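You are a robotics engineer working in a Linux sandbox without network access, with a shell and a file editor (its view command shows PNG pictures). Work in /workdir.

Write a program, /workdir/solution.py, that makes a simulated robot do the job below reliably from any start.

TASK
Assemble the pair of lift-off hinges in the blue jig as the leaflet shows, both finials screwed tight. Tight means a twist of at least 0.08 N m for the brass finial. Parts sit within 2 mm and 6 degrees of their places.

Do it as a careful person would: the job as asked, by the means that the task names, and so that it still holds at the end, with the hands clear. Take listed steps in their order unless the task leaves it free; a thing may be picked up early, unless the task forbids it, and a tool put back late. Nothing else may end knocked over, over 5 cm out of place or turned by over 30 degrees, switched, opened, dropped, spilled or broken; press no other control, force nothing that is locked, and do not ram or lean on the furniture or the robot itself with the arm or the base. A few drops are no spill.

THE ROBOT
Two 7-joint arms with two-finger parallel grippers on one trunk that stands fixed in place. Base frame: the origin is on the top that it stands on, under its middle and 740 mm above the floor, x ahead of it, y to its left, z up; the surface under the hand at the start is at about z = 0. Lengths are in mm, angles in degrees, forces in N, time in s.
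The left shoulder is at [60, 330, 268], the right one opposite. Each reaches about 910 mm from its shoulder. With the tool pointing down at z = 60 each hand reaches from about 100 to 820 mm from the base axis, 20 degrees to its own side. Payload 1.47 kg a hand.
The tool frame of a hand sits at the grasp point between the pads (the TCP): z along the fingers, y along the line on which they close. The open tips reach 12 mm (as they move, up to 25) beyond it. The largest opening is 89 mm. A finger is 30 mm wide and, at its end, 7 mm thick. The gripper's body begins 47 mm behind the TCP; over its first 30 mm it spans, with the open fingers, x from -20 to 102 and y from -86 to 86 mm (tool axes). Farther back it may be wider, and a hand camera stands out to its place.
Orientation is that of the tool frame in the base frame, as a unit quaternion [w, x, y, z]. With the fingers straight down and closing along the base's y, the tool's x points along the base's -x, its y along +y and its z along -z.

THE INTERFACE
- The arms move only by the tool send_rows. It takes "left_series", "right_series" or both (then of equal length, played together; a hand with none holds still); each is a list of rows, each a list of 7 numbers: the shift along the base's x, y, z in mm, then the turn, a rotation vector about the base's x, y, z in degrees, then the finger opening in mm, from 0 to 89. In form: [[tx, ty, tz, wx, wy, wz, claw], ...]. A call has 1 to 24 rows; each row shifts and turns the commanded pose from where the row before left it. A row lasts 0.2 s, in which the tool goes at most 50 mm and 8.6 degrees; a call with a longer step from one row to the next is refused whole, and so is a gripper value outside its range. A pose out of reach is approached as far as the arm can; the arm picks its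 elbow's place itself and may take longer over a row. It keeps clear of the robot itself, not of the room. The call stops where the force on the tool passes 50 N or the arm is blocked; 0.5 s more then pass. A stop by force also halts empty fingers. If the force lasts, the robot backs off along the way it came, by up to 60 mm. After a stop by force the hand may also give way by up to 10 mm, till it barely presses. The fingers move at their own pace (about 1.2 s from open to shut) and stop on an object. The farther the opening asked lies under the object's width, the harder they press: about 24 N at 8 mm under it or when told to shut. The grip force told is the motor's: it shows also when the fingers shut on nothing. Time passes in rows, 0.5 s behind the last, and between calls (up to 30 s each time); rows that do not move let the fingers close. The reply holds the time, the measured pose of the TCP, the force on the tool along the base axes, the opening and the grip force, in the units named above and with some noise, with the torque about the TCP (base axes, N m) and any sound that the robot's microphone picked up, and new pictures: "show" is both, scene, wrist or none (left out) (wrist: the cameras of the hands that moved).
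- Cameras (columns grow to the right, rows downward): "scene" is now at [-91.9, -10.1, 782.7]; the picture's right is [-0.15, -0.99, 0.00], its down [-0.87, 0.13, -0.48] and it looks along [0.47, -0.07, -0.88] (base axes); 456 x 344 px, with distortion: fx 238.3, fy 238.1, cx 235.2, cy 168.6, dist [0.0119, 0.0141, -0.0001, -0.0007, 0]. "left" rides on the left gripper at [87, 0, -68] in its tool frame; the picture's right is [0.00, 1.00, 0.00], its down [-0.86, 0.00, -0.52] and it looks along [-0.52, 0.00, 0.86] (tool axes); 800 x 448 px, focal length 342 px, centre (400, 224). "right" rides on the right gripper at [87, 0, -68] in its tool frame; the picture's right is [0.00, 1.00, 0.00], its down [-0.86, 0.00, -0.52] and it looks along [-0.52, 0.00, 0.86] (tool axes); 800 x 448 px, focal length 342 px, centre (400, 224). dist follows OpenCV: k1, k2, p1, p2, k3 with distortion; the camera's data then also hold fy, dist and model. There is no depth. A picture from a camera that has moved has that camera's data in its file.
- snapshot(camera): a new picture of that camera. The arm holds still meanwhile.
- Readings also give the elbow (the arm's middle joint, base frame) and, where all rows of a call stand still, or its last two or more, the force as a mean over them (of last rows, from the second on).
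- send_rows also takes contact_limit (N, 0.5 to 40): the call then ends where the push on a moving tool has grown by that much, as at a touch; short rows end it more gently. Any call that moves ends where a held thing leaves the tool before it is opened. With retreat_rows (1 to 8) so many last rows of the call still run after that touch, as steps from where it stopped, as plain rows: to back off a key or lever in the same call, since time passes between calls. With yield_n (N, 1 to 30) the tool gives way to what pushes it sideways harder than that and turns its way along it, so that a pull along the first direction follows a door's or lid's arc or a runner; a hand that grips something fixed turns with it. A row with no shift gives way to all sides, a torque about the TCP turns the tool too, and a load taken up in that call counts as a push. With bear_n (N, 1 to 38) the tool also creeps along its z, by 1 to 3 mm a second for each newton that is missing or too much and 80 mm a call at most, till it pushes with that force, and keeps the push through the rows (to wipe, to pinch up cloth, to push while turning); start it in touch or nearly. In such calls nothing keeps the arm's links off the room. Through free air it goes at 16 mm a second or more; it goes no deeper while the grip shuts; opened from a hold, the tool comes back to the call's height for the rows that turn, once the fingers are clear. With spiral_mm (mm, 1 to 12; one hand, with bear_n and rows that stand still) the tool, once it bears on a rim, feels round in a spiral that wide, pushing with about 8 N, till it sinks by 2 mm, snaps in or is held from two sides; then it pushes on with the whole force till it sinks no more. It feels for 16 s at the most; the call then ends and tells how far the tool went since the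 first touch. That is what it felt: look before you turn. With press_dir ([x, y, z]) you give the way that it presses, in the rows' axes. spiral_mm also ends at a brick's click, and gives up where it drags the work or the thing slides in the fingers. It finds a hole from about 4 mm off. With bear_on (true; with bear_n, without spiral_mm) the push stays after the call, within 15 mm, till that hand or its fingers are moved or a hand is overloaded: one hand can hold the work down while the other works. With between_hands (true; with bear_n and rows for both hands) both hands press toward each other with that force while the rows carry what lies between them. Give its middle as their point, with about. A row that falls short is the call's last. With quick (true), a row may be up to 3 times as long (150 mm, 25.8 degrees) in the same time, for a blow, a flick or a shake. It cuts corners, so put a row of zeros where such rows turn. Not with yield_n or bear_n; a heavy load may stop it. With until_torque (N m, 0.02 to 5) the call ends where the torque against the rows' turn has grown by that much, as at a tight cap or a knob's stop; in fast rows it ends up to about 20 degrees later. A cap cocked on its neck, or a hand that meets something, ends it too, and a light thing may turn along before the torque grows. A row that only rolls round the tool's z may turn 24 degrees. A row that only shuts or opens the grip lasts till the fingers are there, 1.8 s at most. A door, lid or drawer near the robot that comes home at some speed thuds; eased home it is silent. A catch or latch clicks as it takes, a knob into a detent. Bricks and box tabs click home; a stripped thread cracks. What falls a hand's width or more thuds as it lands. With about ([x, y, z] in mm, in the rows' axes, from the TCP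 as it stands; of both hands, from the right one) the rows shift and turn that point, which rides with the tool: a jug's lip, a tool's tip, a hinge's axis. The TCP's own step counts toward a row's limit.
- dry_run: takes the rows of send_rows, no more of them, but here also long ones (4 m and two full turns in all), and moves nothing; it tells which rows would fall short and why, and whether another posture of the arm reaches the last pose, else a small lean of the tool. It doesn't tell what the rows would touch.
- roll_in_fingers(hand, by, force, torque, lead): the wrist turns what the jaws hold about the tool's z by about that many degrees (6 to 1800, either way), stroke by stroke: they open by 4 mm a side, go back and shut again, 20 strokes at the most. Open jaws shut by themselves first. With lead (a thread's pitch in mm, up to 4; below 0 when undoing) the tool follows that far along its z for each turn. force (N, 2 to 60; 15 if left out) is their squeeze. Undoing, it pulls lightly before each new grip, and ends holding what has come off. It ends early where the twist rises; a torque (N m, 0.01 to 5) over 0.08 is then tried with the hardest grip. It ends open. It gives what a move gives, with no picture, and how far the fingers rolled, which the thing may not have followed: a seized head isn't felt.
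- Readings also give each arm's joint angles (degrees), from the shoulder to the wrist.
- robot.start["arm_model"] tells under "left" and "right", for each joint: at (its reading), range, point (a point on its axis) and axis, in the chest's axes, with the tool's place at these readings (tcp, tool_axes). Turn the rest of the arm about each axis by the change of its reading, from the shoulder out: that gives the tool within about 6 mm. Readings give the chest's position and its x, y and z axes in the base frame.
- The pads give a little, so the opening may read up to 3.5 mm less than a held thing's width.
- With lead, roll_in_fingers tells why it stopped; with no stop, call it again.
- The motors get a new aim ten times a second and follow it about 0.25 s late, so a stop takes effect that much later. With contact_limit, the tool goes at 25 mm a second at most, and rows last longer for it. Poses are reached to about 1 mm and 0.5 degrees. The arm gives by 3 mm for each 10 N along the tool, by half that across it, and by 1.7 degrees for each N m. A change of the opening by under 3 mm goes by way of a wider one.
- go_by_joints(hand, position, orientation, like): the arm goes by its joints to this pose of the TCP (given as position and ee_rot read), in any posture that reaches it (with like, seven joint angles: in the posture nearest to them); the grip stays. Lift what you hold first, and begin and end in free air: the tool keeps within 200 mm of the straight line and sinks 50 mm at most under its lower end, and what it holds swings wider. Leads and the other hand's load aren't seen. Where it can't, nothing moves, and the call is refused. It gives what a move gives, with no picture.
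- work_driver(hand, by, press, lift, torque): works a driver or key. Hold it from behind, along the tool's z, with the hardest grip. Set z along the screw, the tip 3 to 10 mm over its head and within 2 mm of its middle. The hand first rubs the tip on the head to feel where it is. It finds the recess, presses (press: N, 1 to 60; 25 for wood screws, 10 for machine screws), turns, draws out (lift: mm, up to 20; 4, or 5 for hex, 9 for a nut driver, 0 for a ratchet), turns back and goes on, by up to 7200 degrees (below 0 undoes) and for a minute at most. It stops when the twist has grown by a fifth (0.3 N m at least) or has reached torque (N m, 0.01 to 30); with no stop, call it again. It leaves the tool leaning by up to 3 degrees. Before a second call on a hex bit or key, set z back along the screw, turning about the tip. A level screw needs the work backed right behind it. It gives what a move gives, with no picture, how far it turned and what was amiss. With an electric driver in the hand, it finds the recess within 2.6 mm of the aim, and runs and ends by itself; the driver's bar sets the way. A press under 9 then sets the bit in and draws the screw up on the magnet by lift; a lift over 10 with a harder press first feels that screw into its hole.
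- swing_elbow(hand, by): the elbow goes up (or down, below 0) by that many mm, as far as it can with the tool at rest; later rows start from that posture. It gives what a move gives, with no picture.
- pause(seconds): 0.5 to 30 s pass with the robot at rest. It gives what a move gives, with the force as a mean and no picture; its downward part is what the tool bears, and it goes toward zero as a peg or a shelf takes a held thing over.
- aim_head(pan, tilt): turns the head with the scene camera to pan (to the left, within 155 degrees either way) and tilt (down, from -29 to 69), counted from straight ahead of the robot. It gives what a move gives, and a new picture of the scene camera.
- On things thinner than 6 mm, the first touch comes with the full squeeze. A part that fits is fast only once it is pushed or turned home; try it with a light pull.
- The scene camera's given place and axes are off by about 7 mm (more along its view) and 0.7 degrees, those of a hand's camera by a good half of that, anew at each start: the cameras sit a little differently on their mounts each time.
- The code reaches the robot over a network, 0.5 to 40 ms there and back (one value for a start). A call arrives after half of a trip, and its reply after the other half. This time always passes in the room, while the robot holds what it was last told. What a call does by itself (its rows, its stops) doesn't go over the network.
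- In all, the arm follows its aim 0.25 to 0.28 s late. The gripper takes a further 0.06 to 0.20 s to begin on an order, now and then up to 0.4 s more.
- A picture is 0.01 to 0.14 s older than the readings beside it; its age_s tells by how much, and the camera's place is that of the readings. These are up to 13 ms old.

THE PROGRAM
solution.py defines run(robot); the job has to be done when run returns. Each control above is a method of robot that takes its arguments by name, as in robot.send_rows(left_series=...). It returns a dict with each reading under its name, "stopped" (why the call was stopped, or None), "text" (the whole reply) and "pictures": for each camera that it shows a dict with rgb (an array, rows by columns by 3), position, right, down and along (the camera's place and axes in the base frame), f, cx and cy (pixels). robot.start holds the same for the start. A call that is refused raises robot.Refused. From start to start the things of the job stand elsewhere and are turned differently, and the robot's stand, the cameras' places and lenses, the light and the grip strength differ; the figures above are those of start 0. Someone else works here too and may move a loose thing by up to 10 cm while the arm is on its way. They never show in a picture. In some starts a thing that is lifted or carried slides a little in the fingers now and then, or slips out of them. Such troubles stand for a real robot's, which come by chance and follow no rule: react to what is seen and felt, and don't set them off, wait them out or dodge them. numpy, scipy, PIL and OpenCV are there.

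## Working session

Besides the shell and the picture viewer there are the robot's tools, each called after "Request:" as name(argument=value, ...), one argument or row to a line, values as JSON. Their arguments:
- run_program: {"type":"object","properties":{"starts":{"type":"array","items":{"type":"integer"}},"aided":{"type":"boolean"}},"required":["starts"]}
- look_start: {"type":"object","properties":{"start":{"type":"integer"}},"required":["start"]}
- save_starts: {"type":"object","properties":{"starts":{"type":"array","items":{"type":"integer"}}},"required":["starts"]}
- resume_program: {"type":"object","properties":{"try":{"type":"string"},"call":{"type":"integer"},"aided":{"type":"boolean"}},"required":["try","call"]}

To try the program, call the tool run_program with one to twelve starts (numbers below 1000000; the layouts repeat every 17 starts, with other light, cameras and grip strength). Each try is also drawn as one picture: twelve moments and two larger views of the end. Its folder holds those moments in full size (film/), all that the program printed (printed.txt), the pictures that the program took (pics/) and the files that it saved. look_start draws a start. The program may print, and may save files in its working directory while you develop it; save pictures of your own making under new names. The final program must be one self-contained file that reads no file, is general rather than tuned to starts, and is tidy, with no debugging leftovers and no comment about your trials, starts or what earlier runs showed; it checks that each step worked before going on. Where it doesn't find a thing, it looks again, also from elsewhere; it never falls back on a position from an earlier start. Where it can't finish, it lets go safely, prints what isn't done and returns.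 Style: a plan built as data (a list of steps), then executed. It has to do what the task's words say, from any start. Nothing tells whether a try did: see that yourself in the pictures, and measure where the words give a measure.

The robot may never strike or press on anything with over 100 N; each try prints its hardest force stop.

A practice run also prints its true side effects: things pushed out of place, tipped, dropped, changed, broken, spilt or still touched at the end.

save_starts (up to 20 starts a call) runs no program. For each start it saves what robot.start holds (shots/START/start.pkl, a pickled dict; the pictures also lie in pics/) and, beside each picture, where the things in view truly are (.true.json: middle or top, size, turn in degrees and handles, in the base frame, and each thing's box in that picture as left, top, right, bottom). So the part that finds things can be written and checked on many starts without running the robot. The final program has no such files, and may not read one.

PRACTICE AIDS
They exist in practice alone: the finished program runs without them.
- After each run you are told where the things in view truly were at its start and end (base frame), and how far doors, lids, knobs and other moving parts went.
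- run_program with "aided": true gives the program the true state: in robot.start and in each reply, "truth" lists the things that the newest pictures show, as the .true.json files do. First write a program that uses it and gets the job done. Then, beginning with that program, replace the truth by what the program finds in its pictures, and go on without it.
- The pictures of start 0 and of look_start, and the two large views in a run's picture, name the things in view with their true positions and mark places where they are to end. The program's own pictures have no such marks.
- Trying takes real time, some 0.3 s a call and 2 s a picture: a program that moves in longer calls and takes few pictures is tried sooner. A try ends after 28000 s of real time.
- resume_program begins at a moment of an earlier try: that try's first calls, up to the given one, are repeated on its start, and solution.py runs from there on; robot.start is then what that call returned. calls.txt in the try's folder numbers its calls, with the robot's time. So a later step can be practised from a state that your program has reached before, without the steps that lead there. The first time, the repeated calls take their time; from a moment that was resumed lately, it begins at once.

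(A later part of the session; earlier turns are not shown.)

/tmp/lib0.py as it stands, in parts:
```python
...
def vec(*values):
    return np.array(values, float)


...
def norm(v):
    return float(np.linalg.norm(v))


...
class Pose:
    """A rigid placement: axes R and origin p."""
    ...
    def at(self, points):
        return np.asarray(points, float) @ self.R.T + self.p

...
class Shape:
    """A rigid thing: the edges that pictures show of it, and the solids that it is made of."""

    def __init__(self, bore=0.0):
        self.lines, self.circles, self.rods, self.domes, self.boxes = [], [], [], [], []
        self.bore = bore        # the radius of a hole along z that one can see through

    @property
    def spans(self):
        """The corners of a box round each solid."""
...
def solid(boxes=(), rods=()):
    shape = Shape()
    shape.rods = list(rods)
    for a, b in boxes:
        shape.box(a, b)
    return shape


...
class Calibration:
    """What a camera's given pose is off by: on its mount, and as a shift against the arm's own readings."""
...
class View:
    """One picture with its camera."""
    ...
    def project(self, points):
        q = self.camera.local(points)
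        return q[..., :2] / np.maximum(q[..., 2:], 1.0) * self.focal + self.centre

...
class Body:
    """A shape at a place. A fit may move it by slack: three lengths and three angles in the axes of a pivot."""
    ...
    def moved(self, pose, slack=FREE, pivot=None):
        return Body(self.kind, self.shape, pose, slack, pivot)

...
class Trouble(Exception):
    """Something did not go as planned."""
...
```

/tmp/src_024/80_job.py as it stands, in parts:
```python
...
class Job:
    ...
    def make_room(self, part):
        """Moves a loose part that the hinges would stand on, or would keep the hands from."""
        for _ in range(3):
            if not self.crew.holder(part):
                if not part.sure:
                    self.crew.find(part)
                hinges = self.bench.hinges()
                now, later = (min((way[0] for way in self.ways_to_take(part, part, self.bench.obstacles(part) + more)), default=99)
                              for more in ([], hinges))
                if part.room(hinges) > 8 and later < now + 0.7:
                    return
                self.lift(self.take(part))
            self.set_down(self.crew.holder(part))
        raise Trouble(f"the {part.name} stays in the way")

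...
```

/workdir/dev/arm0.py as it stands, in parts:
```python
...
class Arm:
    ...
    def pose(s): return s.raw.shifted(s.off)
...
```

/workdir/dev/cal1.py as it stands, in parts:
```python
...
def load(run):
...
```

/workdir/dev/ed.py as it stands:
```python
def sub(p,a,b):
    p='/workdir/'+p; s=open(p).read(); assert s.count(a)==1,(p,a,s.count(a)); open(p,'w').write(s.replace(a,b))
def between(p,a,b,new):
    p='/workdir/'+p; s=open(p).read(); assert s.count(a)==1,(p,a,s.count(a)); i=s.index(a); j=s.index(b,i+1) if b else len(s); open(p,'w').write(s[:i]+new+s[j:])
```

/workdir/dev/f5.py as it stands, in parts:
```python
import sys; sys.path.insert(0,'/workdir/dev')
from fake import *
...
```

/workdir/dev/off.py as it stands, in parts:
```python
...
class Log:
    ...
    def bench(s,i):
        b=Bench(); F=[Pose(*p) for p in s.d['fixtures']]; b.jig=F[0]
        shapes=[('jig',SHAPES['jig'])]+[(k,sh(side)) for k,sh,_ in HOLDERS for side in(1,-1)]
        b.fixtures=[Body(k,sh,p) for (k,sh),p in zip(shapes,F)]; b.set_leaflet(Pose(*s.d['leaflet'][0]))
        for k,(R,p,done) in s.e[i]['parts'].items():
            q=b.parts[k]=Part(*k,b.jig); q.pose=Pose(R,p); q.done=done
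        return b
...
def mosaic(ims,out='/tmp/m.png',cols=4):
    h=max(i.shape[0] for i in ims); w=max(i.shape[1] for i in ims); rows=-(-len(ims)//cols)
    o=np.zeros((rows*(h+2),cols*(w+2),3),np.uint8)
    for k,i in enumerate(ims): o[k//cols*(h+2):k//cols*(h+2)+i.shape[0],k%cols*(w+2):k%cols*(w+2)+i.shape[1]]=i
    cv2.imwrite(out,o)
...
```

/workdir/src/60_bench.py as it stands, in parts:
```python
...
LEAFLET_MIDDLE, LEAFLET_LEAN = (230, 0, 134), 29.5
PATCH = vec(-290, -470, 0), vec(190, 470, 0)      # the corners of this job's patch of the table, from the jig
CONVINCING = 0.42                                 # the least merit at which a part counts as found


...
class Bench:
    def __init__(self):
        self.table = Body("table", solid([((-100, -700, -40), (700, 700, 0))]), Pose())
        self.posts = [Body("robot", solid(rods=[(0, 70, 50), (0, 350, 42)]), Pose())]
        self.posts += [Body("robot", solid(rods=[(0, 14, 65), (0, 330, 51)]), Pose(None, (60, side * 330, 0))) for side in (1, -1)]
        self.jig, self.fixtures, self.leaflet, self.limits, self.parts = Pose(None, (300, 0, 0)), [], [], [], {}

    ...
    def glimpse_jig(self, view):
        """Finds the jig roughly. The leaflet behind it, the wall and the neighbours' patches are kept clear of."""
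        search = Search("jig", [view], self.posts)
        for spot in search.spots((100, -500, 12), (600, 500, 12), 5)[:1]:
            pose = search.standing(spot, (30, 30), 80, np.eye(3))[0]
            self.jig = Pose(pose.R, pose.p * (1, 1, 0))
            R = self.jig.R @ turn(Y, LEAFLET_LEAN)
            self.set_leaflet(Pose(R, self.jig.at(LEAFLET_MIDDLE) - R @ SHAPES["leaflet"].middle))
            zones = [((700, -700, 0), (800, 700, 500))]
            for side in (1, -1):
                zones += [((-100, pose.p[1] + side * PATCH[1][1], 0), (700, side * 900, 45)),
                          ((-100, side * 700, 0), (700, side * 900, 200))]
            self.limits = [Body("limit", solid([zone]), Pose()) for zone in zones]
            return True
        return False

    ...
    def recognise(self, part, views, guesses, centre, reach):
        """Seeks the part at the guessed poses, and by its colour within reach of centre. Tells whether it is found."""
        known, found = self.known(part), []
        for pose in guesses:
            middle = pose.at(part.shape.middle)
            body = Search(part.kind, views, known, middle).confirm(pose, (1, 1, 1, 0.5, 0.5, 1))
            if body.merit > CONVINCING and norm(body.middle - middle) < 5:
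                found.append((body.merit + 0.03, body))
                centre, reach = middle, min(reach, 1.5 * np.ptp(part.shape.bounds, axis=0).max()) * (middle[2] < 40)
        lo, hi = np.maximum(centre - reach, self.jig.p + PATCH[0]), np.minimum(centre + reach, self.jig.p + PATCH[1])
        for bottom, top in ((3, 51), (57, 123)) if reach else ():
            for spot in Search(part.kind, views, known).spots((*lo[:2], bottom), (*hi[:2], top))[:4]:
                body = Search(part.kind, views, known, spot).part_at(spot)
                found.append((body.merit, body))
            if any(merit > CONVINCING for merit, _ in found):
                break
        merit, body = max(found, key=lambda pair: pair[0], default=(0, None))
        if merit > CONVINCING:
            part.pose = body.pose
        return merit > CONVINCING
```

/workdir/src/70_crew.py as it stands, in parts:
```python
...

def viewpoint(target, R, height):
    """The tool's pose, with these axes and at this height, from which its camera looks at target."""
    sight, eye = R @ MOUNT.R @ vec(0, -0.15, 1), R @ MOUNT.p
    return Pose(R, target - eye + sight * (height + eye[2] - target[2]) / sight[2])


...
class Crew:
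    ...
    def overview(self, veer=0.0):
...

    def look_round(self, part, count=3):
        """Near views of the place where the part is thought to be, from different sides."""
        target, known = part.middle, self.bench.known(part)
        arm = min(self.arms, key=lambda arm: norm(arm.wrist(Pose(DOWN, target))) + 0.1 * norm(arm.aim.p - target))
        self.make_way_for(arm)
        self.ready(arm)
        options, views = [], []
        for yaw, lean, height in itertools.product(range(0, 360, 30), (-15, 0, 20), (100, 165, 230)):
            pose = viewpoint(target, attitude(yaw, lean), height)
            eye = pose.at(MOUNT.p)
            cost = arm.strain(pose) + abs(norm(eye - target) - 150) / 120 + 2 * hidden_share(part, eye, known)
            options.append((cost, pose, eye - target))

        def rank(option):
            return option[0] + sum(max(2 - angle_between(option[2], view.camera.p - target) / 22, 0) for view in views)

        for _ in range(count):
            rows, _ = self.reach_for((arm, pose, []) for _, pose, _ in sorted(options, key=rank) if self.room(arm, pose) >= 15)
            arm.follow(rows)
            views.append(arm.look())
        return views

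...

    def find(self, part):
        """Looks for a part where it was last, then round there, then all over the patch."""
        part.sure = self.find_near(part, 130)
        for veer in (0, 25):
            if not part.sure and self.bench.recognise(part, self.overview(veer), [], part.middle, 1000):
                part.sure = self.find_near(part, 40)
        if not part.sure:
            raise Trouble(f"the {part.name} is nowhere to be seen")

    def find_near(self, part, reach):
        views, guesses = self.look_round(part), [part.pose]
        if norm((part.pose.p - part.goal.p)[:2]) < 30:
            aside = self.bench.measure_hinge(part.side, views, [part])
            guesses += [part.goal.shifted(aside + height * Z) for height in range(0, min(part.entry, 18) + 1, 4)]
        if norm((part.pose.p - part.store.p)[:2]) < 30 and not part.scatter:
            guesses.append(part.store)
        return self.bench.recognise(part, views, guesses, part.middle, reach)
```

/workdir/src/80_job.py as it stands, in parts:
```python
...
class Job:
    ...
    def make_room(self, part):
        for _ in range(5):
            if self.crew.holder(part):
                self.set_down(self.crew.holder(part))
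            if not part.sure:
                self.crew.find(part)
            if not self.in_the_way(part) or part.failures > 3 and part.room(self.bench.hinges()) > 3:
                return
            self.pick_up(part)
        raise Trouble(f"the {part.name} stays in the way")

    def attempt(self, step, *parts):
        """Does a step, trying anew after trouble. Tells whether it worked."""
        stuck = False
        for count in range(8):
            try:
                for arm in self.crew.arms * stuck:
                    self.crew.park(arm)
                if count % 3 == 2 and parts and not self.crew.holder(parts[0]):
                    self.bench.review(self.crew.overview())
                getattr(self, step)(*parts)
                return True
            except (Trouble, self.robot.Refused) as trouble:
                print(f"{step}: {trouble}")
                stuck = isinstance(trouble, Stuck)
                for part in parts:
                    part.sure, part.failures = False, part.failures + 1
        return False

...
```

```bash
cd /workdir && cat > dev/w1.py <<'E'
from off import *
ims=[]
for s in (0,1,2,3,5,7,9,35):
    st=pickle.load(open(f'/workdir/shots/{s}/start.pkl','rb'))
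    v=View(st['pictures']['scene'],Calibration())
    xs,ys=np.arange(900,-250,-4.),np.arange(1000,-1000,-4.)
    g=np.stack(np.meshgrid(xs,ys,indexing='ij'),-1); g=np.concatenate([g,np.zeros(g.shape[:2]+(1,))],-1)
    px=v.project(g).astype(np.float32)
    im=cv2.remap(np.ascontiguousarray(v.rgb[...,::-1]),px[...,0],px[...,1],cv2.INTER_LINEAR)
    im=(255*(im/255.)**0.6).astype(np.uint8)
    for x in (700,-100): 
        im[int((900-x)/4),::4]=(0,255,0)
    for y in(700,-700): im[::4,int((1000-y)/4)]=(0,255,0)
    cv2.putText(im,str(s),(5,20),0,0.7,(0,255,255),2)
    ims.append(im)
mosaic(ims,cols=3)
E
cd dev && python3 w1.py
```

```text
(no output)
```

View /tmp/m.png

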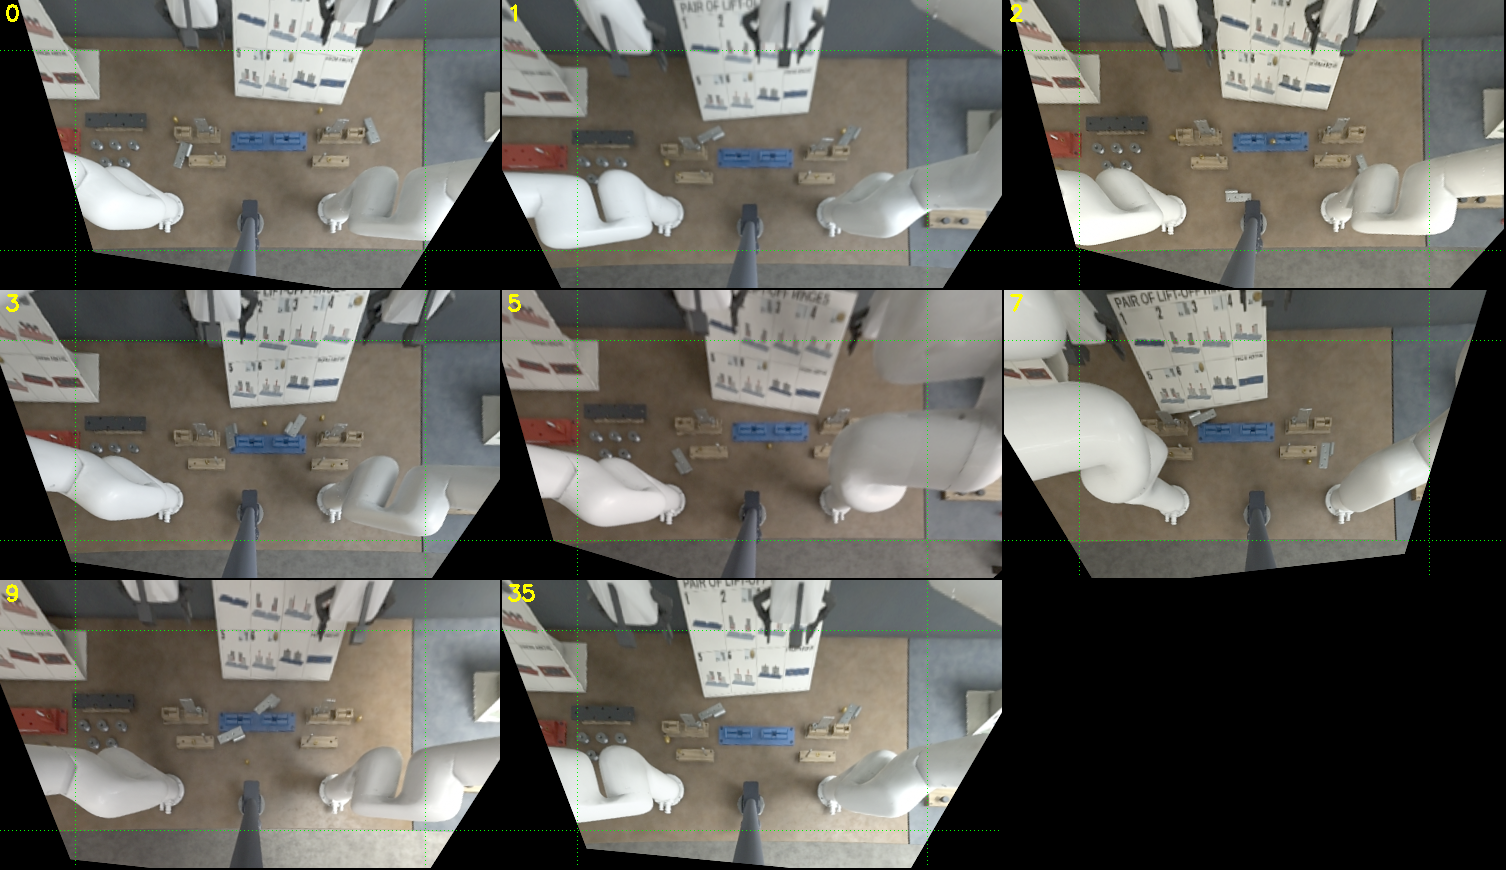

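```bash
cd /workdir && cat > /tmp/e.py <<'E'
import sys; sys.path.insert(0,'/workdir/dev')
from ed import *
sub('src/60_bench.py','''PATCH = vec(-290, -470, 0), vec(190, 470, 0)      # the corners of this job's patch of the table, from the jig
''','''PATCH = vec(-290, -470, 0), vec(190, 470, 0)      # the corners of this job's patch of the table, from the jig
FREE_TOP = vec(-400, -590, 0), vec(380, 470, 0)   # the same for all of the table on which a part can roll about
''')
sub('src/60_bench.py','solid([((-100, -700, -40), (700, 700, 0))])','solid([((-200, -900, -40), (800, 900, 0))])')
sub('src/60_bench.py','''            zones = [((700, -700, 0), (800, 700, 500))]
            for side in (1, -1):
                zones += [((-100, pose.p[1] + side * PATCH[1][1], 0), (700, side * 900, 45)),
                          ((-100, side * 700, 0), (700, side * 900, 200))]
            self.limits = [Body("limit", solid([zone]), Pose()) for zone in zones]
''','''            self.limits = [Body("limit", solid([zone]), Pose(None, self.jig.p)) for zone in KEEP_CLEAR]
''')
sub('src/60_bench.py','''CONVINCING =''','''KEEP_CLEAR = (((390, -700, 0), (490, 700, 500)), ((-420, 470, 0), (390, 900, 45)),      # the wall, and the neighbours' things
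              ((-420, 670, 0), (390, 900, 200)), ((-420, -680, 0), (390, -900, 200)))
CONVINCING =''')
sub('src/60_bench.py','''        lo, hi = np.maximum(centre - reach, self.jig.p + PATCH[0]), np.minimum(centre + reach, self.jig.p + PATCH[1])
''','''        lo, hi = (np.clip(centre + way * reach, *(self.jig.p + (PATCH if reach > 300 else FREE_TOP))) for way in (-1, 1))
''')
sub('src/70_crew.py','''    def look_round(self, part, count=3):
        """Near views of the place where the part is thought to be, from different sides."""''','''    def look_round(self, part, distance=150):
        """Three views of the place where the part is thought to be, from different sides."""''')
sub('src/70_crew.py','abs(norm(eye - target) - 150) / 120','abs(norm(eye - target) - distance) / 120')
sub('src/70_crew.py','for _ in range(count):\n            rows, _ =','for _ in range(3):\n            rows, _ =')
between('src/70_crew.py','    def find(self, part):','    def find_near','''    def find(self, part):
        """Looks for a part where it was last, then all over the patch, then wherever it can have rolled."""
        part.sure = self.find_near(part, 130) or self.find_on_patch(part, 0) or self.find_afar(part) or self.find_on_patch(part, 25)
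        if not part.sure:
            raise Trouble(f"the {part.name} is nowhere to be seen")

    def find_on_patch(self, part, veer):
        return self.bench.recognise(part, self.overview(veer), [], part.middle, 1000) and self.find_near(part, 40)

    def find_afar(self, part):
        for spot in sorted(self.bench.jig.at(OUTSKIRTS), key=lambda spot: norm(spot - part.middle)):
            try:
                views = self.look_round(part.moved(Pose(None, spot)), 280)
            except Stuck:
                continue
            if self.bench.recognise(part, views, [], spot, 200) and self.find_near(part, 40):
                return True
        return False

''')
sub('src/70_crew.py','''

def viewpoint(''','''# What is looked at, from the jig, when a part has left the patch.
OUTSKIRTS = ((300, 330, 0), (300, -300, 0), (300, -500, 0), (0, -520, 0), (-280, -500, 0), (-300, -140, 0), (-300, 140, 0),
             (-280, 430, 0), (30, 420, 0), (110, 0, 0))


def viewpoint(''')
sub('src/80_job.py','for count in range(8):','for count in range(14):')
sub('src/80_job.py','part.failures > 3 and','part.failures > 6 and')
E
python3 /tmp/e.py; grep -n "look_round" src/*.py dev/*.py | head; sed -n 1,14p src/70_crew.py; sh dev/mk.sh; cat dev/ed.py
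```

```text
src/70_crew.py:108:    def look_round(self, part, distance=150):
src/70_crew.py:165:                views = self.look_round(part.moved(Pose(None, spot)), 280)
src/70_crew.py:173:        views, guesses = self.look_round(part), [part.pose]
src/80_job.py:342:        views = self.crew.look_round(self.bench.parts["ring", side])


# ---------------------------------------------------------------- both arms: getting about, and looking

# The views over one half of the patch: the point looked at from the jig, the TCP's height, its yaw and its lean.
OVERVIEW = (((-40, 300), 280, 90, 25), ((-10, 130), 175, 50, 12), ((-30, 230), 170, 135, 10),
            ((-70, 200), 280, 180, 15), ((-50, 60), 260, 215, 15), ((-20, 300), 190, 255, 20))
# What is looked at, from the jig, when a part has left the patch.
OUTSKIRTS = ((300, 330, 0), (300, -300, 0), (300, -500, 0), (0, -520, 0), (-280, -500, 0), (-300, -140, 0), (-300, 140, 0),
             (-280, 430, 0), (30, 420, 0), (110, 0, 0))


def viewpoint(target, R, height):
    """The tool's pose, with these axes and at this height, from which its camera looks at target."""
def sub(p,a,b):
    p='/workdir/'+p; s=open(p).read(); assert s.count(a)==1,(p,a,s.count(a)); open(p,'w').write(s.replace(a,b))
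def between(p,a,b,new):
    p='/workdir/'+p; s=open(p).read(); assert s.count(a)==1,(p,a,s.count(a)); i=s.index(a); j=s.index(b,i+1) if b else len(s); open(p,'w').write(s[:i]+new+s[j:])
```

Request:
run_program(
  starts=[35,40,41,51,52,53,54,55,56,57,58,59],
  aided=true,
)

```text
start 35: the program ran to its end; ended at 1054 s after 587 calls; force stops 0; side effects: none; picture: runs/029_start35/film.png
truly, at the start (base frame, mm): frame leaf middle [300.0, 219.0, 58.0], turned 90.0 degrees; steel pivot pin middle [195.0, 175.0, 46.0], turned -90.0 degrees; door leaf middle [368.0, 160.0, 5.0], turned 28.0 degrees; frame leaf middle [300.0, -259.0, 58.0], turned -90.0 degrees; steel pivot pin middle [195.0, -215.0, 46.0], turned -90.0 degrees; door leaf middle [364.0, -393.0, 8.0], turned 58.0 degrees; brass finial middle [259.0, 332.0, 8.0], turned -92.0 degrees; brass finial middle [385.0, -366.0, 13.0], turned -16.0 degrees; leaflet middle [545.0, -12.0, 133.0], turned -85.0 degrees; grooved roller middle [260.0, 510.0, 9.0], turned -90.0 degrees; black bridge plate middle [350.0, 570.0, 21.0], turned -90.0 degrees
truly, at the end (base frame, mm): frame leaf middle [280.0, 67.0, 60.0], turned 91.0 degrees; brass bearing ring middle [280.0, 46.0, 60.0], turned 28.0 degrees; door leaf middle [280.0, 30.0, 60.0], turned -90.0 degrees; frame leaf middle [280.0, -107.0, 60.0], turned -90.0 degrees; brass bearing ring middle [280.0, -86.0, 60.0], turned 18.0 degrees; door leaf middle [280.0, -70.0, 60.0], turned 90.0 degrees; brass finial middle [280.0, 46.0, 118.0], turned 60.0 degrees; brass finial middle [279.0, -86.0, 118.0], turned 149.0 degrees; grooved roller middle [260.0, 510.0, 9.0], turned -90.0 degrees; black bridge plate middle [350.0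, 570.0, 21.0], turned -90.0 degrees; grooved roller middle [260.0, 580.0, 9.0], turned -90.0 degrees; grooved roller middle [192.0, 615.0, 9.0], turned -90.0 degrees; grooved roller middle [260.0, 650.0, 9.0], turned -90.0 degrees; guide pillar middle [135.0, -720.0, 54.0], turned -90.0 degrees; hole punch middle [85.0, -720.0, 29.0], turned -90.0 degrees; guide pillar middle [135.0, -780.0, 54.0], turned -90.0 degrees
[c222] seat: the right pin has slipped out of the right hand
[c398] screw: no arm finds a way there
calls 587 pictures 107 real 1301 cpu 193

start 40: the program ran to its end; ended at 600 s after 433 calls; force stops 0; side effects: none; picture: runs/029_start40/film.png
truly, at the start (base frame, mm): frame leaf middle [350.0, 119.0, 58.0], turned 90.0 degrees; door leaf middle [304.0, 231.0, 9.0], turned -18.0 degrees; frame leaf middle [350.0, -359.0, 58.0], turned -90.0 degrees; door leaf middle [421.0, -478.0, 9.0], turned 79.0 degrees; brass finial middle [405.0, -107.0, 13.0], turned -105.0 degrees; brass finial middle [328.0, -510.0, 13.0], turned -125.0 degrees; leaflet middle [571.0, -81.0, 133.0], turned -96.0 degrees
truly, at the end (base frame, mm): frame leaf middle [330.0, -33.0, 60.0], turned 89.0 degrees; steel pivot pin middle [245.0, 75.0, 46.0], turned -90.0 degrees; brass bearing ring middle [251.0, 141.0, 27.0], turned -105.0 degrees; door leaf middle [300.0, 254.0, 9.0], turned -25.0 degrees; frame leaf middle [178.0, -123.0, 50.0], turned -120.0 degrees; door leaf middle [421.0, -478.0, 9.0], turned 79.0 degrees; brass finial middle [405.0, -107.0, 13.0], turned -105.0 degrees; brass finial middle [328.0, -510.0, 13.0], turned -125.0 degrees; grooved roller middle [310.0, 410.0, 9.0], turned -90.0 degrees; grooved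 roller middle [242.0, 445.0, 9.0], turned -90.0 degrees; grooved roller middle [310.0, 480.0, 9.0], turned -90.0 degrees; black bridge plate middle [400.0, 470.0, 21.0], turned -90.0 degrees; grooved roller middle [242.0, 515.0, 9.0], turned -90.0 degrees; grooved roller middle [310.0, 550.0, 9.0], turned -90.0 degrees; guide pillar middle [185.0, -820.0, 54.0], turned -90.0 degrees; hole punch middle [135.0, -820.0, 29.0], turned -90.0 degrees
[c61] make_room: the left door leaf has slipped out of the left hand
[c90] seat: the left frame leaf does not enter
[c103] seat: the left hand met something on its way
[c116] seat: the left hand met something on its way
[c129] seat: the left hand met something on its way
[c132] seat: the left frame leaf has slipped out of the left hand
[c338] seat: the right hand met something on its way
[c343] seat: the right hand met something on its way
[c355] seat: the right hand met something on its way
[c360] seat: the right hand met something on its way
[c365] seat: the right hand met something on its way
[c370] seat: the right hand met something on its way
[c382] seat: the right hand met something on its way
[c394] seat: the right hand met something on its way
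[c399] seat: the right hand met something on its way
[c404] seat: the right hand met something on its way
[c409] seat: the right hand met something on its way
[c414] seat: the right hand met something on its way
[c419] seat: the right hand met something on its way
[c424] seat: the right hand met something on its way
[c424] Not done: seat right frame leaf, seat left pin, seat right pin, seat left ring, seat right ring, seat left door leaf, seat right door leaf, screw left finial, screw right finial, check left finial, check right finial
calls 433 pictures 96 real 1088 cpu 206

start 41: the program ran to its end; ended at 394 s after 274 calls; force stops 2, the hardest at 57 N; side effects: none; picture: runs/029_start41/film.png
truly, at the start (base frame, mm): frame leaf middle [350.0, 319.0, 58.0], turned 90.0 degrees; door leaf middle [397.0, 212.0, 9.0], turned -154.0 degrees; frame leaf middle [350.0, -159.0, 58.0], turned -90.0 degrees; door leaf middle [234.0, -273.0, 5.0], turned 83.0 degrees; brass finial middle [382.0, 471.0, 13.0], turned -127.0 degrees; leaflet middle [531.0, 178.0, 133.0], turned -81.0 degrees; grooved roller middle [310.0, 610.0, 9.0], turned -90.0 degrees; black bridge plate middle [400.0, 670.0, 21.0], turned -90.0 degrees; grooved roller middle [310.0, 680.0, 9.0], turned -90.0 degrees; grooved roller middle [310.0, 750.0, 9.0], turned -90.0 degrees
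truly, at the end (base frame, mm): frame leaf middle [330.0, 166.0, 60.0], turned 90.0 degrees; steel pivot pin middle [330.0, 145.0, 60.0], turned -70.0 degrees; brass bearing ring middle [330.0, 145.0, 60.0], turned -64.0 degrees; door leaf middle [180.0, 104.0, 5.0], turned -93.0 degrees; frame leaf middle [409.0, -326.0, 6.0], turned -127.0 degrees; steel pivot pin middle [422.0, -309.0, 7.0], turned -131.0 degrees; brass bearing ring middle [423.0, -310.0, 8.0], turned -130.0 degrees; door leaf middle [234.0, -273.0, 5.0], turned 83.0 degrees; brass finial middle [382.0, 471.0, 13.0], turned -127.0 degrees; grooved roller middle [310.0, 610.0, 9.0], turned -90.0 degrees; grooved roller middle [242.0, 645.0, 9.0], turned -90.0 degrees; grooved roller middle [310.0, 680.0, 9.0], turned -90.0 degrees; black bridge plate middle [400.0, 670.0, 21.0], turned -90.0 degrees; guide pillar middle [185.0, -620.0, 54.0], turned -90.0 degrees; grooved roller middle [242.0, 715.0, 9.0], turned -90.0 degrees; grooved roller middle [310.0, 750.0, 9.0], turned -90.0 degrees
[c224] seat: the right ring has slipped out of the right hand
[c253] seat: the right ring does not enter
[c253] seat: no arm finds a way there
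[c255] seat: no arm finds a way there
[c255] seat: no arm finds a way there
[c255] seat: no arm finds a way there
[c255] seat: no arm finds a way there
[c255] seat: no arm finds a way there
[c255] seat: no arm finds a way there
[c255] seat: no arm finds a way there
[c255] seat: no arm finds a way there
[c255] seat: no arm finds a way there
[c255] seat: no arm finds a way there
[c255] seat: no arm finds a way there
[c255] Not done: seat right ring, seat left door leaf, seat right door leaf, screw left finial, screw right finial, check left finial, check right finial
[c257] leave: stopped in row 19 (right hand): the force on the tool passed its limit at 50 N (the readings are from after the stop); the commanded pose is now the measured one
[c262] leave: stopped in row 19 (right hand): the force on the tool passed its limit at 57 N (the readings are from after the stop); the commanded pose is now the measured one
calls 274 pictures 49 real 817 cpu 120

start 51: the program ran to its end; ended at 686 s after 378 calls; force stops 0; side effects: none; picture: runs/029_start51/film.png
truly, at the start (base frame, mm): frame leaf middle [350.0, 169.0, 58.0], turned 90.0 degrees; door leaf middle [271.0, 269.0, 7.0], turned 69.0 degrees; frame leaf middle [350.0, -309.0, 58.0], turned -90.0 degrees; door leaf middle [373.0, -471.0, 5.0], turned -67.0 degrees; brass finial middle [408.0, 295.0, 13.0], turned -129.0 degrees; brass finial middle [446.0, -269.0, 13.0], turned 63.0 degrees; leaflet middle [590.0, -154.0, 133.0], turned -95.0 degrees; grooved roller middle [310.0, 460.0, 9.0], turned -90.0 degrees; black bridge plate middle [400.0, 520.0, 21.0], turned -90.0 degrees
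truly, at the end (base frame, mm): frame leaf middle [330.0, 17.0, 60.0], turned 90.0 degrees; brass bearing ring middle [330.0, -4.0, 60.0], turned -141.0 degrees; door leaf middle [330.0, -20.0, 60.0], turned -89.0 degrees; frame leaf middle [330.0, -157.0, 60.0], turned -89.0 degrees; door leaf middle [330.0, -121.0, 60.0], turned 91.0 degrees; brass finial middle [330.0, -4.0, 118.0], turned -20.0 degrees; grooved roller middle [310.0, 460.0, 9.0], turned -90.0 degrees; grooved roller middle [242.0, 495.0, 9.0], turned -90.0 degrees; grooved roller middle [310.0, 530.0, 9.0], turned -90.0 degrees; black bridge plate middle [400.0, 520.0, 21.0], turned -90.0 degrees; grooved roller middle [242.0, 565.0, 9.0], turned -90.0 degrees; grooved roller middle [310.0, 600.0, 9.0], turned -90.0 degrees; guide pillar middle [185.0, -770.0, 54.0], turned -90.0 degrees; hole punch middle [135.0, -770.0, 29.0], turned -90.0 degrees; guide pillar middle [185.0, -830.0, 54.0], turned -90.0 degrees; black thumb screw middle [83.0, -785.0, 28.0], turned -90.0 degrees
calls 378 pictures 76 real 696 cpu 63

start 52: the program ran to its end; ended at 902 s after 498 calls; force stops 0; side effects: none; picture: runs/029_start52/film.png
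truly, at the start (base frame, mm): frame leaf middle [300.0, 219.0, 58.0], turned 90.0 degrees; steel pivot pin middle [195.0, 175.0, 46.0], turned -90.0 degrees; door leaf middle [368.0, 160.0, 5.0], turned 28.0 degrees; frame leaf middle [300.0, -259.0, 58.0], turned -90.0 degrees; steel pivot pin middle [195.0, -215.0, 46.0], turned -90.0 degrees; door leaf middle [364.0, -393.0, 8.0], turned 58.0 degrees; brass finial middle [259.0, 332.0, 8.0], turned -92.0 degrees; brass finial middle [385.0, -366.0, 13.0], turned -16.0 degrees; leaflet middle [545.0, -12.0, 133.0], turned -85.0 degrees; grooved roller middle [260.0, 510.0, 9.0], turned -90.0 degrees; black bridge plate middle [350.0, 570.0, 21.0], turned -90.0 degrees; grooved roller middle [260.0, 580.0, 9.0], turned -90.0 degrees
truly, at the end (base frame, mm): frame leaf middle [280.0, 67.0, 60.0], turned 90.0 degrees; brass bearing ring middle [280.0, 46.0, 60.0], turned 30.0 degrees; door leaf middle [280.0, 30.0, 60.0], turned -89.0 degrees; frame leaf middle [280.0, -107.0, 60.0], turned -90.0 degrees; brass bearing ring middle [280.0, -87.0, 60.0], turned 20.0 degrees; door leaf middle [280.0, -70.0, 60.0], turned 89.0 degrees; brass finial middle [280.0, 46.0, 118.0], turned -20.0 degrees; brass finial middle [280.0, -86.0, 118.0], turned 149.0 degrees; grooved roller middle [260.0, 510.0, 9.0], turned -90.0 degrees; black bridge plate middle [350.0, 570.0, 21.0], turned -90.0 degrees; grooved roller middle [260.0, 580.0, 9.0], turned -90.0 degrees; grooved roller middle [192.0, 615.0, 9.0], turned -90.0 degrees; grooved roller middle [260.0, 650.0, 9.0], turned -90.0 degrees; guide pillar middle [135.0, -720.0, 54.0], turned -90.0 degrees; hole punch middle [85.0, -720.0, 29.0], turned -90.0 degrees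; guide pillar middle [135.0, -780.0, 54.0], turned -90.0 degrees
calls 498 pictures 93 real 1202 cpu 176

start 53: the program ran to its end; ended at 1086 s after 608 calls; force stops 0; side effects: none; picture: runs/029_start53/film.png
truly, at the start (base frame, mm): frame leaf middle [350.0, 169.0, 58.0], turned 90.0 degrees; brass bearing ring middle [263.0, 198.0, 27.0], turned -135.0 degrees; door leaf middle [118.0, 60.0, 5.0], turned -179.0 degrees; frame leaf middle [350.0, -309.0, 58.0], turned -90.0 degrees; steel pivot pin middle [245.0, -265.0, 46.0], turned -90.0 degrees; door leaf middle [224.0, -432.0, 5.0], turned -68.0 degrees; brass finial middle [350.0, 316.0, 8.0], turned 179.0 degrees; brass finial middle [322.0, -76.0, 21.0], turned 141.0 degrees; leaflet middle [580.0, -103.0, 133.0], turned -97.0 degrees
truly, at the end (base frame, mm): frame leaf middle [330.0, 17.0, 60.0], turned 90.0 degrees; brass bearing ring middle [330.0, -4.0, 60.0], turned -165.0 degrees; door leaf middle [330.0, -20.0, 60.0], turned -91.0 degrees; frame leaf middle [330.0, -157.0, 60.0], turned -90.0 degrees; brass bearing ring middle [330.0, -136.0, 60.0], turned 34.0 degrees; door leaf middle [330.0, -120.0, 60.0], turned 91.0 degrees; brass finial middle [331.0, -4.0, 118.0], turned -130.0 degrees; brass finial middle [330.0, -136.0, 118.0], turned -172.0 degrees; grooved roller middle [310.0, 460.0, 9.0], turned -90.0 degrees; grooved roller middle [242.0, 495.0, 9.0], turned -90.0 degrees; grooved roller middle [310.0, 530.0, 9.0], turned -90.0 degrees; black bridge plate middle [400.0, 520.0, 21.0], turned -90.0 degrees; grooved roller middle [242.0, 565.0, 9.0], turned -90.0 degrees; grooved roller middle [310.0, 600.0, 9.0], turned -90.0 degrees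; guide pillar middle [185.0, -770.0, 54.0], turned -90.0 degrees; hole punch middle [135.0, -770.0, 29.0], turned -90.0 degrees
[c111] make_room: no arm finds a way there
[c126] make_room: no arm finds a way there
[c207] seat: the left frame leaf has slipped out of the left hand
calls 608 pictures 115 real 1311 cpu 202

start 54: the program ran to its end; ended at 735 s after 409 calls; force stops 0; side effects: none; picture: runs/029_start54/film.png
truly, at the start (base frame, mm): frame leaf middle [300.0, 169.0, 58.0], turned 90.0 degrees; steel pivot pin middle [195.0, 125.0, 46.0], turned -90.0 degrees; door leaf middle [305.0, 72.0, 18.0], turned 102.0 degrees; frame leaf middle [300.0, -309.0, 58.0], turned -90.0 degrees; steel pivot pin middle [195.0, -265.0, 46.0], turned -90.0 degrees; door leaf middle [356.0, -178.0, 8.0], turned -120.0 degrees; brass finial middle [358.0, -55.0, 13.0], turned -140.0 degrees; brass finial middle [381.0, -281.0, 13.0], turned 69.0 degrees; leaflet middle [536.0, -124.0, 133.0], turned -86.0 degrees
truly, at the end (base frame, mm): frame leaf middle [280.0, 17.0, 60.0], turned 90.0 degrees; brass bearing ring middle [280.0, -4.0, 60.0], turned -169.0 degrees; door leaf middle [280.0, -20.0, 60.0], turned -89.0 degrees; frame leaf middle [280.0, -157.0, 60.0], turned -90.0 degrees; steel pivot pin middle [280.0, -137.0, 60.0], turned -28.0 degrees; brass bearing ring middle [280.0, -136.0, 60.0], turned -5.0 degrees; door leaf middle [280.0, -121.0, 60.0], turned 91.0 degrees; brass finial middle [279.0, -4.0, 118.0], turned 72.0 degrees; brass finial middle [280.0, -137.0, 118.0], turned -79.0 degrees; grooved roller middle [260.0, 460.0, 9.0], turned -90.0 degrees; black bridge plate middle [350.0, 520.0, 21.0],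 turned -90.0 degrees; grooved roller middle [260.0, 530.0, 9.0], turned -90.0 degrees; grooved roller middle [260.0, 600.0, 9.0], turned -90.0 degrees; guide pillar middle [135.0, -770.0, 54.0], turned -90.0 degrees; hole punch middle [85.0, -770.0, 29.0], turned -90.0 degrees; guide pillar middle [135.0, -830.0, 54.0], turned -90.0 degrees
calls 409 pictures 79 real 960 cpu 117

start 55: the program ran to its end; ended at 197 s after 167 calls; force stops 0; side effects: lift frame is still touched; picture: runs/029_start55/film.png
truly, at the start (base frame, mm): frame leaf middle [350.0, 319.0, 58.0], turned 90.0 degrees; steel pivot pin middle [245.0, 275.0, 46.0], turned -90.0 degrees; brass bearing ring middle [242.0, 336.0, 27.0], turned -177.0 degrees; door leaf middle [186.0, 260.0, 5.0], turned 30.0 degrees; frame leaf middle [350.0, -159.0, 58.0], turned -90.0 degrees; door leaf middle [425.0, 5.0, 5.0], turned 168.0 degrees; brass finial middle [439.0, -239.0, 13.0], turned 81.0 degrees; leaflet middle [579.0, 33.0, 133.0], turned -91.0 degrees
truly, at the end (base frame, mm): frame leaf middle [279.0, 499.0, 292.0], turned 90.0 degrees; steel pivot pin middle [245.0, 275.0, 46.0], turned -90.0 degrees; brass bearing ring middle [242.0, 336.0, 27.0], turned -177.0 degrees; door leaf middle [180.0, 55.0, 5.0], turned 0.0 degrees; frame leaf middle [350.0, -159.0, 58.0], turned -90.0 degrees; door leaf middle [425.0, 5.0, 5.0], turned 168.0 degrees; brass finial middle [200.0, 182.0, 13.0], turned -95.0 degrees; grooved roller middle [310.0, 610.0, 9.0], turned -90.0 degrees; grooved roller middle [242.0, 645.0, 9.0], turned -90.0 degrees; grooved roller middle [310.0, 680.0, 9.0], turned -90.0 degrees; black bridge plate middle [400.0, 670.0, 21.0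], turned -90.0 degrees; guide pillar middle [185.0, -620.0, 54.0], turned -90.0 degrees; grooved roller middle [242.0, 715.0, 9.0], turned -90.0 degrees; grooved roller middle [310.0, 750.0, 9.0], turned -90.0 degrees; hole punch middle [135.0, -620.0, 29.0], turned -90.0 degrees; guide pillar middle [185.0, -680.0, 54.0], turned -90.0 degrees
[c94] seat: the left hand met something on its way
[c94] seat: no arm finds a way there
[c97] seat: no arm finds a way there
[c97] seat: no arm finds a way there
[c97] seat: no arm finds a way there
[c97] seat: no arm finds a way there
[c97] seat: no arm finds a way there
[c97] seat: no arm finds a way there
[c97] seat: no arm finds a way there
[c97] seat: no arm finds a way there
[c97] seat: no arm finds a way there
[c97] seat: no arm finds a way there
[c97] seat: no arm finds a way there
[c97] seat: no arm finds a way there
[c97] Not done: seat left frame leaf, seat right frame leaf, seat left pin, seat right pin, seat left ring, seat right ring, seat left door leaf, seat right door leaf, screw left finial, screw right finial, check left finial, check right finial
[c102] leave: no arm finds a way there
[c107] leave: no arm finds a way there
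[c112] leave: no arm finds a way there
[c117] leave: no arm finds a way there
[c122] leave: no arm finds a way there
[c127] leave: no arm finds a way there
[c132] leave: no arm finds a way there
[c137] leave: no arm finds a way there
[c142] leave: no arm finds a way there
[c147] leave: no arm finds a way there
[c152] leave: no arm finds a way there
[c157] leave: no arm finds a way there
[c162] leave: no arm finds a way there
[c167] leave: no arm finds a way there
calls 167 pictures 22 real 825 cpu 147

start 56: the program ran to its end; ended at 767 s after 449 calls; force stops 0; side effects: none; picture: runs/029_start56/film.png
truly, at the start (base frame, mm): frame leaf middle [350.0, 169.0, 58.0], turned 90.0 degrees; door leaf middle [215.0, 285.0, 5.0], turned -58.0 degrees; frame leaf middle [350.0, -309.0, 58.0], turned -90.0 degrees; door leaf middle [177.0, -425.0, 5.0], turned 137.0 degrees; brass finial middle [401.0, -329.0, 13.0], turned 118.0 degrees; leaflet middle [527.0, -65.0, 133.0], turned -99.0 degrees
truly, at the end (base frame, mm): frame leaf middle [330.0, 17.0, 60.0], turned 91.0 degrees; brass bearing ring middle [330.0, -4.0, 60.0], turned -158.0 degrees; door leaf middle [330.0, -20.0, 60.0], turned -89.0 degrees; frame leaf middle [330.0, -157.0, 60.0], turned -90.0 degrees; brass bearing ring middle [330.0, -137.0, 60.0], turned -61.0 degrees; door leaf middle [330.0, -121.0, 60.0], turned 91.0 degrees; brass finial middle [329.0, -4.0, 118.0], turned -106.0 degrees; grooved roller middle [310.0, 460.0, 9.0], turned -90.0 degrees; grooved roller middle [242.0, 495.0, 9.0], turned -90.0 degrees; grooved roller middle [310.0, 530.0, 9.0], turned -90.0 degrees; black bridge plate middle [400.0, 520.0, 21.0], turned -90.0 degrees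; grooved roller middle [242.0, 565.0, 9.0], turned -90.0 degrees; grooved roller middle [310.0, 600.0, 9.0], turned -90.0 degrees; guide pillar middle [185.0, -770.0, 54.0], turned -90.0 degrees; hole punch middle [135.0, -770.0, 29.0], turned -90.0 degrees; guide pillar middle [185.0, -830.0, 54.0], turned -90.0 degrees
[c273] seat: no arm finds a way there
calls 449 pictures 82 real 994 cpu 124

start 57: the program ran to its end; ended at 425 s after 313 calls; force stops 0; side effects: none; picture: runs/029_start57/film.png
truly, at the start (base frame, mm): frame leaf middle [350.0, 119.0, 58.0], turned 90.0 degrees; door leaf middle [304.0, 231.0, 9.0], turned -18.0 degrees; frame leaf middle [350.0, -359.0, 58.0], turned -90.0 degrees; steel pivot pin middle [245.0, -315.0, 46.0], turned -90.0 degrees; door leaf middle [421.0, -478.0, 9.0], turned 79.0 degrees; brass finial middle [405.0, -107.0, 13.0], turned -105.0 degrees; brass finial middle [328.0, -510.0, 13.0], turned -125.0 degrees; leaflet middle [571.0, -81.0, 133.0], turned -96.0 degrees
truly, at the end (base frame, mm): frame leaf middle [182.0, -198.0, 50.0], turned 120.0 degrees; steel pivot pin middle [245.0, 75.0, 46.0], turned -90.0 degrees; brass bearing ring middle [251.0, 141.0, 27.0], turned -105.0 degrees; door leaf middle [154.0, -44.0, 5.0], turned 12.0 degrees; frame leaf middle [350.0, -359.0, 58.0], turned -90.0 degrees; steel pivot pin middle [245.0, -315.0, 46.0], turned -90.0 degrees; door leaf middle [421.0, -478.0, 9.0], turned 79.0 degrees; brass finial middle [405.0, -107.0, 13.0], turned -105.0 degrees; brass finial middle [328.0, -510.0, 13.0], turned -125.0 degrees; grooved roller middle [310.0, 410.0, 9.0], turned -90.0 degrees; grooved roller middle [242.0, 445.0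, 9.0], turned -90.0 degrees; grooved roller middle [310.0, 480.0, 9.0], turned -90.0 degrees; black bridge plate middle [400.0, 470.0, 21.0], turned -90.0 degrees; grooved roller middle [242.0, 515.0, 9.0], turned -90.0 degrees; grooved roller middle [310.0, 550.0, 9.0], turned -90.0 degrees; guide pillar middle [185.0, -820.0, 54.0], turned -90.0 degrees
[c97] seat: the left frame leaf does not enter
[c113] seat: the left frame leaf does not enter
[c129] seat: the left frame leaf does not enter
[c145] seat: the left frame leaf does not enter
[c161] seat: the left frame leaf does not enter
[c177] seat: the left frame leaf does not enter
[c193] seat: the left frame leaf does not enter
[c208] seat: the left frame leaf does not enter
[c224] seat: the left frame leaf does not enter
[c239] seat: the left frame leaf does not enter
[c255] seat: the left frame leaf does not enter
[c271] seat: the left frame leaf does not enter
[c287] seat: the left frame leaf does not enter
[c303] seat: the left frame leaf does not enter
[c303] Not done: seat left frame leaf, seat right frame leaf, seat left pin, seat right pin, seat left ring, seat right ring, seat left door leaf, seat right door leaf, screw left finial, screw right finial, check left finial, check right finial
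calls 313 pictures 59 real 935 cpu 155

start 58: the program ran to its end; ended at 493 s after 330 calls; force stops 0; side effects: none; picture: runs/029_start58/film.png
truly, at the start (base frame, mm): frame leaf middle [350.0, 319.0, 58.0], turned 90.0 degrees; door leaf middle [397.0, 212.0, 9.0], turned -154.0 degrees; frame leaf middle [350.0, -159.0, 58.0], turned -90.0 degrees; door leaf middle [234.0, -273.0, 5.0], turned 83.0 degrees; brass finial middle [382.0, 471.0, 13.0], turned -127.0 degrees; leaflet middle [531.0, 178.0, 133.0], turned -81.0 degrees; grooved roller middle [310.0, 610.0, 9.0], turned -90.0 degrees; black bridge plate middle [400.0, 670.0, 21.0], turned -90.0 degrees; grooved roller middle [310.0, 680.0, 9.0], turned -90.0 degrees; grooved roller middle [310.0, 750.0, 9.0], turned -90.0 degrees
truly, at the end (base frame, mm): frame leaf middle [151.0, -14.0, 50.0], turned 120.0 degrees; steel pivot pin middle [245.0, 275.0, 46.0], turned -90.0 degrees; brass bearing ring middle [237.0, 328.0, 27.0], turned 11.0 degrees; door leaf middle [180.0, 104.0, 5.0], turned -93.0 degrees; frame leaf middle [350.0, -159.0, 58.0], turned -90.0 degrees; door leaf middle [234.0, -273.0, 5.0], turned 83.0 degrees; grooved roller middle [310.0, 610.0, 9.0], turned -90.0 degrees; grooved roller middle [242.0, 645.0, 9.0], turned -90.0 degrees; grooved roller middle [310.0, 680.0, 9.0], turned -90.0 degrees; black bridge plate middle [400.0, 670.0, 21.0], turned -90.0 degrees; guide pillar middle [185.0, -620.0, 54.0], turned -90.0 degrees; grooved roller middle [242.0, 715.0, 9.0], turned -90.0 degrees; grooved roller middle [310.0, 750.0, 9.0], turned -90.0 degrees; hole punch middle [135.0, -620.0, 29.0], turned -90.0 degrees; guide pillar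 middle [185.0, -680.0, 54.0], turned -90.0 degrees; black thumb screw middle [83.0, -635.0, 28.0], turned -90.0 degrees
[c56] make_room: the right finial has slipped out of the right hand
[c117] seat: the left frame leaf does not enter
[c132] seat: the left frame leaf does not enter
[c147] seat: the left frame leaf does not enter
[c162] seat: the left frame leaf does not enter
[c177] seat: the left frame leaf does not enter
[c194] seat: the left frame leaf does not enter
[c209] seat: the left frame leaf does not enter
[c224] seat: the left frame leaf does not enter
[c241] seat: the left frame leaf does not enter
[c257] seat: the left frame leaf does not enter
[c272] seat: the left frame leaf does not enter
[c287] seat: the left frame leaf does not enter
[c302] seat: the left frame leaf does not enter
[c319] seat: the left frame leaf does not enter
[c319] Not done: seat left frame leaf, seat right frame leaf, seat left pin, seat right pin, seat left ring, seat right ring, seat left door leaf, seat right door leaf, screw left finial, screw right finial, check left finial, check right finial
calls 330 pictures 63 real 910 cpu 141

start 59: the program ran to its end; ended at 1707 s after 768 calls; force stops 0; side effects: none; picture: runs/029_start59/film.png
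truly, at the start (base frame, mm): frame leaf middle [350.0, 169.0, 58.0], turned 90.0 degrees; steel pivot pin middle [245.0, 125.0, 46.0], turned -90.0 degrees; door leaf middle [168.0, 94.0, 5.0], turned 142.0 degrees; frame leaf middle [350.0, -309.0, 58.0], turned -90.0 degrees; steel pivot pin middle [245.0, -265.0, 46.0], turned -90.0 degrees; door leaf middle [433.0, -415.0, 5.0], turned -25.0 degrees; brass finial middle [443.0, 287.0, 13.0], turned -77.0 degrees; brass finial middle [444.0, -338.0, 8.0], turned 113.0 degrees; leaflet middle [535.0, -105.0, 133.0], turned -95.0 degrees; grooved roller middle [310.0, 460.0, 9.0], turned -90.0 degrees
truly, at the end (base frame, mm): frame leaf middle [330.0, 17.0, 60.0], turned 90.0 degrees; brass bearing ring middle [330.0, -4.0, 60.0], turned -172.0 degrees; door leaf middle [330.0, -20.0, 60.0], turned -89.0 degrees; frame leaf middle [330.0, -157.0, 60.0], turned -90.0 degrees; brass bearing ring middle [330.0, -136.0, 60.0], turned -14.0 degrees; door leaf middle [330.0, -121.0, 60.0], turned 91.0 degrees; brass finial middle [330.0, -4.0, 118.0], turned -151.0 degrees; brass finial middle [330.0, -137.0, 118.0], turned -145.0 degrees; grooved roller middle [310.0, 460.0, 9.0], turned -90.0 degrees; grooved roller middle [242.0, 495.0, 9.0], turned -90.0 degrees; grooved roller middle [310.0, 530.0, 9.0], turned -90.0 degrees; black bridge plate middle [400.0, 520.0, 21.0], turned -90.0 degrees; grooved roller middle [242.0, 565.0, 9.0], turned -90.0 degrees; grooved roller middle [310.0, 600.0, 9.0], turned -90.0 degrees; guide pillar middle [185.0, -770.0, 54.0], turned -90.0 degrees; hole punch middle [135.0, -770.0, 29.0], turned -90.0 degrees
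[c84] make_room: the part does not come free
[c410] screw: the left finial has slipped out of the left hand
[c454] screw: the left finial is not tight
[c516] screw: the left finial is not tight
[c557] screw: the left finial is not tight
[c702] screw: the right finial has slipped out of the right hand
calls 768 pictures 153 real 1800 cpu 295
```

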